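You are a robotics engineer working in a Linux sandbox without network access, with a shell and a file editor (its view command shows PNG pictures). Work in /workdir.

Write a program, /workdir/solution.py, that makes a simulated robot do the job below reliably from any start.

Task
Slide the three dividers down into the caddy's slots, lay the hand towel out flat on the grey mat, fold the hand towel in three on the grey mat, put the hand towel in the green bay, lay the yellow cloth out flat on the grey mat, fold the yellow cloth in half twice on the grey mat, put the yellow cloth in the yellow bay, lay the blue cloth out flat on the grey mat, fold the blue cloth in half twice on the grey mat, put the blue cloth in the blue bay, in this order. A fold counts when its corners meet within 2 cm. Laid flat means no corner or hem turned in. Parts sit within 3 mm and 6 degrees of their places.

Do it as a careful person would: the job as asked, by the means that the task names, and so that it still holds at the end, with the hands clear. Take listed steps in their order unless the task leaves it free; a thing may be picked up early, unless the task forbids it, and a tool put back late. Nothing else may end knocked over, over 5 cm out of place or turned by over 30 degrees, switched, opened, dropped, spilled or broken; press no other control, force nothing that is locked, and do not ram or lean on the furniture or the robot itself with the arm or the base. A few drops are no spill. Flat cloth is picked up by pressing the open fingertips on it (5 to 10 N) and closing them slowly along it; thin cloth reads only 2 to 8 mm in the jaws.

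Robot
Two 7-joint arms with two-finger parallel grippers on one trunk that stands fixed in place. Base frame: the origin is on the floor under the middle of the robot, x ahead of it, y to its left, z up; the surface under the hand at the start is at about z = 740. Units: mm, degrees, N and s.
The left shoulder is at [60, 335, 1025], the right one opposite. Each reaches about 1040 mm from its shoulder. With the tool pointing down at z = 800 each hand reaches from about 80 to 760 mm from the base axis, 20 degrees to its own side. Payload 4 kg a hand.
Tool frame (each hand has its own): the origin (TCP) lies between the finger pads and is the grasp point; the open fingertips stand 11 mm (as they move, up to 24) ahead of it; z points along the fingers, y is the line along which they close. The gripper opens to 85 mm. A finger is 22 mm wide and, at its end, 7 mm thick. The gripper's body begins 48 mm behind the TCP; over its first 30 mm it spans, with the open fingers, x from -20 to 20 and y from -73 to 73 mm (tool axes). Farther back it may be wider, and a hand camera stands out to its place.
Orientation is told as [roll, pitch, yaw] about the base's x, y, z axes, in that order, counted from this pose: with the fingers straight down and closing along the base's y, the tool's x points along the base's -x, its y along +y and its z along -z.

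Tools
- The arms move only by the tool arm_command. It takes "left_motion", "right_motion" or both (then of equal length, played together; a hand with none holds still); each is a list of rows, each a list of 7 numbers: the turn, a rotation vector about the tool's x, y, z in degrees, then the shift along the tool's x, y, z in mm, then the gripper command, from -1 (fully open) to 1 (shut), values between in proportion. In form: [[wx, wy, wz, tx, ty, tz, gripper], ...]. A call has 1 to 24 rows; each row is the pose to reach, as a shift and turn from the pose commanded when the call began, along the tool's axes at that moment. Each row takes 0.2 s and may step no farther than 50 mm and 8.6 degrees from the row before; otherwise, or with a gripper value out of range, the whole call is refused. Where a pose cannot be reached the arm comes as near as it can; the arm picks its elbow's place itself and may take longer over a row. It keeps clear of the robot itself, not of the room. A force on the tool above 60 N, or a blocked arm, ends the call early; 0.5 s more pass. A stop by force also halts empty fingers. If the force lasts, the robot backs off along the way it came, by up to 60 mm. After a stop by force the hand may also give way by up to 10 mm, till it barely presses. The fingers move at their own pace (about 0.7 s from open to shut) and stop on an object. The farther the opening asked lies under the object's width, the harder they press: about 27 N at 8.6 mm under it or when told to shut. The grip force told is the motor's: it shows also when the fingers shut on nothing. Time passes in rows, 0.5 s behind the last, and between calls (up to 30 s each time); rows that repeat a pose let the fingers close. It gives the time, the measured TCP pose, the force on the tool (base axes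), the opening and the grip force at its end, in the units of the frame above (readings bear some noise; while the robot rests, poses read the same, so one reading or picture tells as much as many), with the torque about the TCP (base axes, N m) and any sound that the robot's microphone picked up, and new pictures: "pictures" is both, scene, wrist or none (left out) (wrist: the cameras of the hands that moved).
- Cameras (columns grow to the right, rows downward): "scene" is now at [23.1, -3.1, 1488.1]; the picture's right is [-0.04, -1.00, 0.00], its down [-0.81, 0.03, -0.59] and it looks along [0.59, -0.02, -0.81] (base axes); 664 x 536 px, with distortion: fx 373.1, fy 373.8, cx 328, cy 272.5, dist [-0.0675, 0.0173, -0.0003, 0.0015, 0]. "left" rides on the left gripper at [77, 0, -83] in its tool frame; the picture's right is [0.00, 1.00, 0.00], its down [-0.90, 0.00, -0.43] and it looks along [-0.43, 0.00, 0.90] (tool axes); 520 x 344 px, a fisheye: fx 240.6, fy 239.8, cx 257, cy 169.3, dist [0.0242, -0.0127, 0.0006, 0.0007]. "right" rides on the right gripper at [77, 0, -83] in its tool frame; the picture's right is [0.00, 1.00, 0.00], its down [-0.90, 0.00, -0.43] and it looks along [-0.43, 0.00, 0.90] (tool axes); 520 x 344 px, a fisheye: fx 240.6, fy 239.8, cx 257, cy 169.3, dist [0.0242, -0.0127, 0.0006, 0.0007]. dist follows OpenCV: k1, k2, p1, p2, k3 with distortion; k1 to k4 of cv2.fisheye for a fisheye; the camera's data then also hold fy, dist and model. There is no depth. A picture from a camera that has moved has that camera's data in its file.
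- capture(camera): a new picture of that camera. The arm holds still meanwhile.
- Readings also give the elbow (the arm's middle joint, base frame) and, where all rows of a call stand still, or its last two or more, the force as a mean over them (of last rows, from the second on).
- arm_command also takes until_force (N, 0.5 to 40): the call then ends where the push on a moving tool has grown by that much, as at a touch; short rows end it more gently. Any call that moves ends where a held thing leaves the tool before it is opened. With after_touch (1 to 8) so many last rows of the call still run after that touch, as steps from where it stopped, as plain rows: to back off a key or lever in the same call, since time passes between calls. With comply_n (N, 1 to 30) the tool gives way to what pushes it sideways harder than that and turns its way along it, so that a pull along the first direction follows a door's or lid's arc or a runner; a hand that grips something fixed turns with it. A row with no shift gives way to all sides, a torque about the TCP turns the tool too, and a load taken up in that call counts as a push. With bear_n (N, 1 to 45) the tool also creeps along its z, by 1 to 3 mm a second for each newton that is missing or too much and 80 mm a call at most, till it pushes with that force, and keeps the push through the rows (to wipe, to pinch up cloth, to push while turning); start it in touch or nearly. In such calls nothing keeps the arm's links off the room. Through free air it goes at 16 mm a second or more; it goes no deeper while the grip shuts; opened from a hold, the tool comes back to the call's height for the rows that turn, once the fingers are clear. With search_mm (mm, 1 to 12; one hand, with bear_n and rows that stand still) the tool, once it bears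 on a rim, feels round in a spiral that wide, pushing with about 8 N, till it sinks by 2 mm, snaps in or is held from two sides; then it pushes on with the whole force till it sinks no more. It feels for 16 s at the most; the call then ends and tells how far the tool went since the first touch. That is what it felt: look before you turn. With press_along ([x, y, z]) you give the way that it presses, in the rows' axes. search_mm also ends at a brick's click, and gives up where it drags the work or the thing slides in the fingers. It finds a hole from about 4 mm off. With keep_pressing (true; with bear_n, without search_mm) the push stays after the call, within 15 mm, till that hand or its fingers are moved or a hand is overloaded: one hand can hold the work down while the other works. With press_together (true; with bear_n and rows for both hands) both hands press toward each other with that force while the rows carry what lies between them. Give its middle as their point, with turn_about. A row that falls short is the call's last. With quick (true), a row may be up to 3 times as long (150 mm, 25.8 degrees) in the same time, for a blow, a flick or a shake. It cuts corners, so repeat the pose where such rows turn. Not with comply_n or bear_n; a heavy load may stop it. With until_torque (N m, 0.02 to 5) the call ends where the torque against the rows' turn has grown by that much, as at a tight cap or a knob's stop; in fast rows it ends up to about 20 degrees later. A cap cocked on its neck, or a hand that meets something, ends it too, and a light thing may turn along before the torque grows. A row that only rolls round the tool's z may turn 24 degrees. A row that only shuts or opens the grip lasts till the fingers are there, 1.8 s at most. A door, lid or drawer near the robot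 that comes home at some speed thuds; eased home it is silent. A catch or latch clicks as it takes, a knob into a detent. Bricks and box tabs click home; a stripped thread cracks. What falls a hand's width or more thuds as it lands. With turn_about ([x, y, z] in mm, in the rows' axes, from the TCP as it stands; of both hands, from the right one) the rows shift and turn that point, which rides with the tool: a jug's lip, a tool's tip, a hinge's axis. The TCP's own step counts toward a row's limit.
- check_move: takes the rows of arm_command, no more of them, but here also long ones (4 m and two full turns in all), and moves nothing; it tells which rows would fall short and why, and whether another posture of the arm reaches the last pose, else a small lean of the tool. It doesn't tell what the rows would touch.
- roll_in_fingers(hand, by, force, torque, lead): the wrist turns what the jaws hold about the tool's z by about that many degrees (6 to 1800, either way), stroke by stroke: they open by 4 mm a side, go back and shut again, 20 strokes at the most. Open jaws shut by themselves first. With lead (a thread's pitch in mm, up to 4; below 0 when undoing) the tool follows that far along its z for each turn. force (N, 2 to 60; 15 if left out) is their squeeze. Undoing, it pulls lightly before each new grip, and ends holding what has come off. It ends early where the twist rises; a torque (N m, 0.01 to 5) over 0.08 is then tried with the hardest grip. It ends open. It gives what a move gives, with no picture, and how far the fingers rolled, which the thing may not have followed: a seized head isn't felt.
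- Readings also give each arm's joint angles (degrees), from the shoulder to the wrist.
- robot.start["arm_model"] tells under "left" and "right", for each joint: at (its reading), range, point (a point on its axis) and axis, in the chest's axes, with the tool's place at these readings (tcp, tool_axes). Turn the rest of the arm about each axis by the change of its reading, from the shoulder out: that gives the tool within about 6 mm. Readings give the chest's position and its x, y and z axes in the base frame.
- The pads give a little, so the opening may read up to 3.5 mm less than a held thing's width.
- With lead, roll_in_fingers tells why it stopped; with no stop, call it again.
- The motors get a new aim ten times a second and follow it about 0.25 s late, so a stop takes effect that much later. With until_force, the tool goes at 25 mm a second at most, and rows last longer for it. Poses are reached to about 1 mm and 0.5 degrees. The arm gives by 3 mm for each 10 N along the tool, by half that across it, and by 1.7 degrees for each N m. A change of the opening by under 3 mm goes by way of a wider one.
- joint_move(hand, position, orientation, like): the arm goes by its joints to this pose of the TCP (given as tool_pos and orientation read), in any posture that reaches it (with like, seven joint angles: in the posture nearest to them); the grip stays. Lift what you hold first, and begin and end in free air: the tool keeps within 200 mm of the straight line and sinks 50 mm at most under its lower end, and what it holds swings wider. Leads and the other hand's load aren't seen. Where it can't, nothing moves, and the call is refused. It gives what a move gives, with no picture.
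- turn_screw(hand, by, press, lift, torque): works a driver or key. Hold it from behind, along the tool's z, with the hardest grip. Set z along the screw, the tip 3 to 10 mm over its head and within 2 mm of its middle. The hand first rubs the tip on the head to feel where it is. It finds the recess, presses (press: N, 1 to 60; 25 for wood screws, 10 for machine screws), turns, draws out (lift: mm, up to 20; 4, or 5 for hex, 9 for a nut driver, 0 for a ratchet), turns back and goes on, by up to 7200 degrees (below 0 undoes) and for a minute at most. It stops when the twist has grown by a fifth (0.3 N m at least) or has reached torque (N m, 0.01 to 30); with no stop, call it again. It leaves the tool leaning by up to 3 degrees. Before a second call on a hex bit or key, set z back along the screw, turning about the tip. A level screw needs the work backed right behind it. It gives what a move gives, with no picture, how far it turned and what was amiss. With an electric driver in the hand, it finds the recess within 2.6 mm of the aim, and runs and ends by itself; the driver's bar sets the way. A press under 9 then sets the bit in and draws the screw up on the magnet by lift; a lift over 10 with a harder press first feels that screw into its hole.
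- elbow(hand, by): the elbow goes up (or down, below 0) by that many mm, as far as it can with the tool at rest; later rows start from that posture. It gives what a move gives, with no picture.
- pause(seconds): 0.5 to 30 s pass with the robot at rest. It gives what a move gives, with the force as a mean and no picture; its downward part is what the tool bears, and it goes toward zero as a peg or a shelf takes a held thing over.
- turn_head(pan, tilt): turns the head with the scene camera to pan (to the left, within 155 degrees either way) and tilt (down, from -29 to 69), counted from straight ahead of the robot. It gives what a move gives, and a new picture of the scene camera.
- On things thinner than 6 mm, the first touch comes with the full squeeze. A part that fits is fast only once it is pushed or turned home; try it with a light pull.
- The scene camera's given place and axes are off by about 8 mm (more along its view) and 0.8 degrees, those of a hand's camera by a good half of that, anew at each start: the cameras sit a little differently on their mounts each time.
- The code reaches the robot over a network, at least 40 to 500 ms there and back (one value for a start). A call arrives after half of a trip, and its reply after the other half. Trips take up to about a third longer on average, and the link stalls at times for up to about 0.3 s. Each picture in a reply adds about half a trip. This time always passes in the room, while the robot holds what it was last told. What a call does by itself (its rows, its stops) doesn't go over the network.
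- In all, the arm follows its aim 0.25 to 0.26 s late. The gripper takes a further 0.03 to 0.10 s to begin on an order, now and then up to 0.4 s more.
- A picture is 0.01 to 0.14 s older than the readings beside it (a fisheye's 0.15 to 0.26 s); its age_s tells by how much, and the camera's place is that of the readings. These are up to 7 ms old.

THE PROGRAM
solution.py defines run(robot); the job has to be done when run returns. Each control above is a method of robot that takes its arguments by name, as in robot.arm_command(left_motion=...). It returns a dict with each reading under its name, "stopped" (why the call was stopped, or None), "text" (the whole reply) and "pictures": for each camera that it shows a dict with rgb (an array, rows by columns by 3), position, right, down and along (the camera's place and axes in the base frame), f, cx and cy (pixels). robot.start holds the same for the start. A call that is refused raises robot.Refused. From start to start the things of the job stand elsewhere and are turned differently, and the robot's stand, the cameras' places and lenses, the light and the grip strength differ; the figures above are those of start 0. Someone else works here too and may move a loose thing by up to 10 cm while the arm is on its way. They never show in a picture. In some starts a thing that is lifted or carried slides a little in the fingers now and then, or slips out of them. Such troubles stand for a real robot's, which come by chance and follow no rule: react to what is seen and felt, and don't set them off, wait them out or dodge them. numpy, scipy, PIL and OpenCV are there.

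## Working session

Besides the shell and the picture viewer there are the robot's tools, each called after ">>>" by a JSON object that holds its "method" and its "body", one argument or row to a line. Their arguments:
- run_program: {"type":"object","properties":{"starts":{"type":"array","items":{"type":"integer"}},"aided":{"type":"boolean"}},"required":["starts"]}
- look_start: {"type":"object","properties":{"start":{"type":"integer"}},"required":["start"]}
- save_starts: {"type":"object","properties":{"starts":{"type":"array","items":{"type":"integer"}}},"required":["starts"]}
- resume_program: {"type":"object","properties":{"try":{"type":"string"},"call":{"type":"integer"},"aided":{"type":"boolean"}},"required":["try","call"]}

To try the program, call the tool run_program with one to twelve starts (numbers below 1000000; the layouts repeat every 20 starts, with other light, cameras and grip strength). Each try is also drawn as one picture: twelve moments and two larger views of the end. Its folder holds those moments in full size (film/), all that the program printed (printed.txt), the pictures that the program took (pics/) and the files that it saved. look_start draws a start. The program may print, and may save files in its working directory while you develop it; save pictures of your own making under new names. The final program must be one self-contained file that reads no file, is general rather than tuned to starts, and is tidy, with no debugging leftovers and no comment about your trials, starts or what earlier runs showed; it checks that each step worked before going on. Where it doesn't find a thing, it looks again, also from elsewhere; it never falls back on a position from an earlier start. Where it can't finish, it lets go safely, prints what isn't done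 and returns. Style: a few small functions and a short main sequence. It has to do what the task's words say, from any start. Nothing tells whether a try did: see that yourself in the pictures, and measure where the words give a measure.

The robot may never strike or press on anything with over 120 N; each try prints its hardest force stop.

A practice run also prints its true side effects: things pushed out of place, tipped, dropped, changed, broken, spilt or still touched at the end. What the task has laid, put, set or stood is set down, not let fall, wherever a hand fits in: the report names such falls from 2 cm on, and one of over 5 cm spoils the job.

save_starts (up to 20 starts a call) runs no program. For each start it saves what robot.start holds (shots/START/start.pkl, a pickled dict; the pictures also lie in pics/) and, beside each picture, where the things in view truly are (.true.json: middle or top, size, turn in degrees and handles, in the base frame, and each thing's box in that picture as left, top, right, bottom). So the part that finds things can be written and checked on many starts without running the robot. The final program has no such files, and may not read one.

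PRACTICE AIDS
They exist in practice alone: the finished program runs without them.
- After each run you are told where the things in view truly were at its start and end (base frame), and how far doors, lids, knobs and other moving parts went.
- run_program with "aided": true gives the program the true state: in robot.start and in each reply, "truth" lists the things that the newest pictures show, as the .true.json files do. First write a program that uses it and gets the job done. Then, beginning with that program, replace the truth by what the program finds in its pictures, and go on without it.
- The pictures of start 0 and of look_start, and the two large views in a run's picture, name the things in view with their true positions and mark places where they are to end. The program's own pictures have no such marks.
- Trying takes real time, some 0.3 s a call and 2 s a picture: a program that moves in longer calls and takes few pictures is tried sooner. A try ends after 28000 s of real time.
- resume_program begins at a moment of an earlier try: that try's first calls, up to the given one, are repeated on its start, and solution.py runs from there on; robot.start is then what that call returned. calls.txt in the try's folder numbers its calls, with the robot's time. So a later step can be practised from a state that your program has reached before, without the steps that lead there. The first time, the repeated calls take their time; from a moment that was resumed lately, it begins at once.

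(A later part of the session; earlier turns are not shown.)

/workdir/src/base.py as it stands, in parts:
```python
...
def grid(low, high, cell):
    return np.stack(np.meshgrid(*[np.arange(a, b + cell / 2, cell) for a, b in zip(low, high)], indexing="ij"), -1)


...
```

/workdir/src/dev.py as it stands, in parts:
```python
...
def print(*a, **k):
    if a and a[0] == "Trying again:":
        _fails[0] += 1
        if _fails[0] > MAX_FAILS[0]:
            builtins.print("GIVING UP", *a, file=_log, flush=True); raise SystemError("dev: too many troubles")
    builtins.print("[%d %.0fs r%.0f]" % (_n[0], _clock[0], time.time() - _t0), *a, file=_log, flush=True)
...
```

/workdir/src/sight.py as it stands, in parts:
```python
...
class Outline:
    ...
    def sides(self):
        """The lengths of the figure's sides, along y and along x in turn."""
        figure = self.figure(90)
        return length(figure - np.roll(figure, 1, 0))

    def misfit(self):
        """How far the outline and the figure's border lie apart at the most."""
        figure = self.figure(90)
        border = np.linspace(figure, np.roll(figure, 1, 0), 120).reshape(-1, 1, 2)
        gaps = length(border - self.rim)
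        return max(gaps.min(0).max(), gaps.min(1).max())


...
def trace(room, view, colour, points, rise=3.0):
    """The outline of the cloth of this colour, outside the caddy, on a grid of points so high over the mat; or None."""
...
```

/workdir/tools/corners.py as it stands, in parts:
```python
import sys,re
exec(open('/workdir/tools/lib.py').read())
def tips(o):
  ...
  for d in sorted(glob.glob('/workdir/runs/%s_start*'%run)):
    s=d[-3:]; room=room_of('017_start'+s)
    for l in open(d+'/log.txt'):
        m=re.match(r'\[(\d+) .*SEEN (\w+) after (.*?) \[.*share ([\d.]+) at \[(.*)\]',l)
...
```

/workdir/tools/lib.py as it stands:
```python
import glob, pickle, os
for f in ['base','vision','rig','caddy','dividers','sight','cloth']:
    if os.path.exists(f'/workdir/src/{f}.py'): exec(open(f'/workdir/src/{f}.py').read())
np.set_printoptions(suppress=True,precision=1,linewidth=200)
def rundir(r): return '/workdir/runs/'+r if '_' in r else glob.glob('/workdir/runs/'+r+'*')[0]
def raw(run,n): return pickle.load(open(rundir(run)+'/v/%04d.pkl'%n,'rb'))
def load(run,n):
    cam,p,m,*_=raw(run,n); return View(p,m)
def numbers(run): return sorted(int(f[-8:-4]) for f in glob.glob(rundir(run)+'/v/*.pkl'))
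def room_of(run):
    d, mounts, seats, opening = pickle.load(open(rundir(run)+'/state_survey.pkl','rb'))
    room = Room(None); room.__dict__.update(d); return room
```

View /workdir/view/m.png

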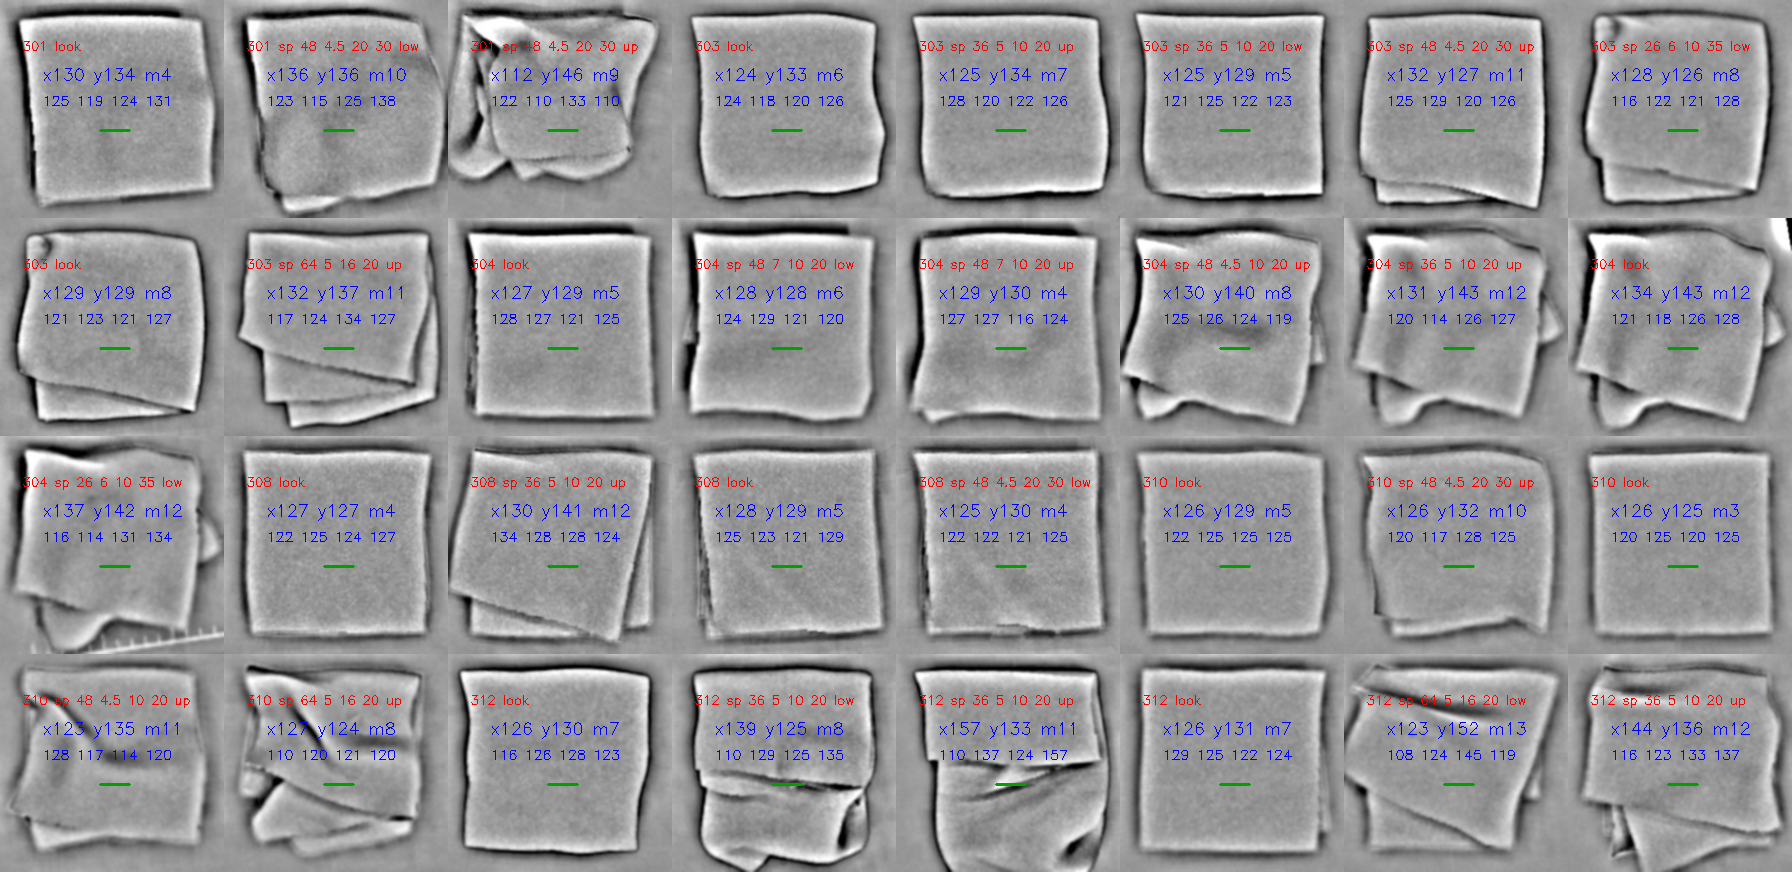

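```bash
cd /workdir && cat > /tmp/c2.py <<'EOF'
import re
exec(open('/workdir/tools/lib.py').read())
def seams(o,deep):
    d=ndimage.gaussian_filter(o.shade,3.0)-ndimage.gaussian_filter(o.shade,0.8)
    return np.sort(d[o.depth>deep])[-30]
for d in sorted(glob.glob('/workdir/runs/018_start*')):
    s=d[-3:]; room=room_of('017_start'+s); w=''
    for l in open(d+'/log.txt'):
        m=re.search(r"PINCH (S|F[123]).*?\], ([\d.]+)\).*\], ([\d.]+)\)",l)
        if m: w=m[2]+'/'+m[3]
        m=re.match(r'\[(\d+) .*SEEN (\w+) after ([SF].*?) \[.*share ([\d.]+) at \[(.*)\]',l)
        if m and m[3]!='F1':
            v=load('018_start'+s,int(m[1])); mid=np.array(m[5].split(),float)
            o=trace(room,v,m[2],grid(mid-170,mid+170,1.0),6 if m[2]!='green' else 9)
            print(s,m[2][0],m[3].replace('S ',''),w,*o.sides().round().astype(int),'m%.0f'%o.misfit(),'seam %.0f'%(1000*seams(o,15)),end=' | '); w=''
    print()
EOF
python3 /tmp/c2.py
```

```text
301 b F2 3.0/4.5 125 118 122 129 m5 seam 15 | 301 b look  125 119 124 131 m4 seam 16 | 301 b sp 48 4.5 20 30 low 8.5/4.6 123 115 125 138 m10 seam 18 | 301 b sp 64 5 16 20 low 3.8/8.0 117 95 124 131 m15 seam 24 | 301 b sp 64 5 16 20 low 3.6/3.4 89 98 129 123 m13 seam 76 | 301 b sp 48 4.5 20 30 up 2.2/4.4 122 110 133 110 m9 seam 167 | 301 b sp 36 5 10 20 up 2.6/4.0 115 133 159 110 m21 seam 148 | 301 g F3 low 4.5/3.8 123 250 122 257 m6 seam 17 | 301 g F3 low 4.0/4.4 103 254 113 258 m5 seam 21 | 301 g look  104 255 113 267 m5 seam 21 | 301 g en 45 12 10 25 up 6.4/7.4 115 258 113 264 m7 seam 24 | 301 g en 45 12 10 25 low 7.2/7.7 130 263 114 259 m6 seam 17 | 301 g sp 52 9 10 22 up 7.8/11.5 128 249 114 253 m7 seam 17 | 
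302 g F3 low 4.3/4.8 106 255 112 260 m4 seam 18 | 302 g look  108 259 114 267 m6 seam 17 | 302 g en 60 9 10 22 low 14.1/7.8 116 256 117 256 m8 seam 29 | 302 g sp 52 9 10 22 up 12.5/11.8 109 255 112 269 m6 seam 19 | 302 g en 45 12 10 25 up 6.4/8.1 115 262 119 265 m8 seam 22 | 
303 y F2 6.0/4.4 121 116 120 123 m5 seam 10 | 303 y look  124 118 120 126 m6 seam 13 | 303 y sp 36 5 10 20 up 7.0/6.1 128 120 122 126 m7 seam 12 | 303 y sp 36 5 10 20 low 7.7/5.5 121 125 122 123 m5 seam 12 | 303 y sp 48 4.5 20 30 up 6.3/6.0 125 129 120 126 m11 seam 11 | 303 y sp 26 6 10 35 low 2.3/0.0 116 122 121 128 m8 seam 34 | 303 y look  121 123 121 127 m8 seam 44 | 303 y sp 64 5 16 20 up 4.3/13.2 117 124 134 127 m11 seam 70 | 303 g F3 low 5.9/5.8 130 241 109 268 m13 seam 74 | 303 g F3 low 6.0/4.5 109 249 106 263 m5 seam 14 | 303 g look  109 253 106 272 m8 seam 15 | 303 g en 45 12 10 25 low 7.2/6.3 117 258 125 254 m5 seam 15 | 303 g en 60 9 10 22 up 12.4/9.4 122 269 123 249 m8 seam 15 | 303 g sp 52 9 10 22 up 7.8/10.5 113 260 118 260 m4 seam 14 | 
304 b F2 5.8/4.9 129 125 121 123 m5 seam 13 | 304 b look  128 127 121 125 m5 seam 15 | 304 b sp 48 7 10 20 low 4.8/4.7 124 129 121 120 m6 seam 17 | 304 b sp 48 7 10 20 up 12.6/6.3 127 127 116 124 m4 seam 17 | 304 b sp 48 4.5 10 20 up 4.5/6.4 125 126 124 119 m8 seam 29 | 304 b sp 36 5 10 20 up 3.3/0.0 120 114 126 127 m12 seam 53 | 304 b look  121 118 126 128 m12 seam 55 | 304 b sp 26 6 10 35 low 2.6/0.0 116 114 131 134 m12 seam 49 | 
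305 g F3 up 4.1/4.4 117 254 111 259 m6 seam 15 | 305 g look  118 256 112 263 m6 seam 16 | 305 g sp 52 9 10 22 low 9.7/8.7 121 256 108 256 m9 seam 23 | 305 g en 45 9 10 22 low 6.3/7.5 121 258 116 268 m16 seam 34 | 305 g en 34 9 10 30 low 3.5/6.0 91 271 128 246 m25 seam 127 | 
306 y F2 6.5/4.4 93 117 127 131 m12 seam 103 | 306 y F2 3.3/4.4 125 132 122 121 m6 seam 10 | 

308 g F3 up 4.3/4.6 121 250 128 256 m10 seam 115 | 308 g F3 up 4.2/4.5 117 259 120 256 m10 seam 22 | 308 g look  118 262 120 258 m8 seam 18 | 308 g en 45 9 10 22 up 13.7/8.1 118 253 126 262 m4 seam 14 | 308 g en 60 9 10 22 low 9.2/14.4 119 249 129 263 m5 seam 14 | 308 g en 45 9 10 22 up 8.8/7.6 115 254 127 259 m5 seam 14 | 308 b F2 6.7/4.3 123 123 123 125 m4 seam 15 | 308 b look  122 125 124 127 m4 seam 16 | 308 b sp 48 4.5 20 30 low 5.0/6.5 130 126 123 134 m14 seam 17 | 308 b sp 36 5 10 20 up 4.2/9.3 134 128 128 124 m12 seam 50 | 308 b sp 36 5 10 20 up 3.0/0.0 135 125 135 125 m16 seam 84 | 308 b F2 4.8/5.4 125 121 121 127 m5 seam 14 | 308 b look  125 123 121 129 m5 seam 15 | 308 b sp 48 4.5 20 30 low 7.4/4.2 122 122 121 125 m4 seam 15 | 
309 y F2 2.5/3.8 115 127 123 142 m15 seam 18 | 
310 b F2 4.9/4.5 122 124 123 122 m5 seam 12 | 310 b look  122 125 125 125 m5 seam 13 | 310 b sp 48 4.5 20 30 up 4.7/4.3 120 117 128 125 m10 seam 14 | 310 b sp 26 6 10 35 low 1.9/1.3 115 100 156 150 m27 seam 105 | 310 b F2 4.5/4.3 122 123 119 124 m4 seam 11 | 310 b look  120 125 120 125 m3 seam 13 | 310 b sp 48 4.5 10 20 up 2.9/5.8 128 117 114 120 m11 seam 83 | 310 b sp 64 5 16 20 up 4.6/4.7 110 120 121 120 m8 seam 133 | 310 b sp 64 5 16 20 up 4.4/10.5 112 124 123 120 m16 seam 92 | 
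311 g F3 low 4.4/4.2 117 249 103 253 m6 seam 12 | 311 g look  118 253 104 260 m6 seam 16 | 311 g en 60 9 10 22 up 15.7/14.9 117 254 109 255 m5 seam 14 | 311 g en 45 12 10 25 up 14.7/15.3 113 250 114 247 m8 seam 14 | 311 g en 34 9 10 30 low 4.9/6.8 118 258 123 252 m8 seam 14 | 
312 y F2 4.7/3.7 118 122 124 122 m6 seam 12 | 312 y look  116 126 128 123 m7 seam 12 | 312 y sp 64 5 16 20 up 8.1/3.2 107 107 125 121 m9 seam 116 | 312 y sp 48 4.5 20 30 up 6.5/3.2 90 132 135 140 m7 seam 106 | 312 y sp 48 4.5 10 20 low 2.4/3.3 107 115 129 140 m16 seam 65 | 312 y sp 36 5 10 20 low 3.6/2.4 110 129 125 135 m8 seam 111 | 312 y sp 36 5 10 20 up 4.4/12.1 110 137 124 157 m11 seam 120 | 312 g F3 low 5.1/4.0 103 252 106 263 m5 seam 14 | 312 g look  103 257 109 271 m9 seam 14 | 312 g sp 52 9 10 22 low 7.8/7.4 106 264 104 263 m4 seam 15 | 312 g sp 52 9 10 22 up 9.4/8.4 105 262 103 265 m3 seam 14 | 312 g sp 52 9 10 22 low 9.4/8.6 104 260 102 267 m4 seam 13 | 312 b F2 5.2/3.7 129 123 121 123 m8 seam 11 | 312 b look  129 125 122 124 m7 seam 13 | 312 b sp 64 5 16 20 low 7.6/6.1 108 124 145 119 m13 seam 89 | 312 b sp 36 5 10 20 up 3.0/1.6 116 123 133 137 m12 seam 54 | 312 b sp 48 4.5 10 20 up 3.4/2.2 129 110 130 129 m10 seam 50 | 312 b sp 64 5 16 20 up 2.3/5.9 100 112 136 136 m18 seam 50 | 312 b sp 36 5 10 20 low 2.4/3.3 105 114 132 144 m23 seam 41 | 
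```

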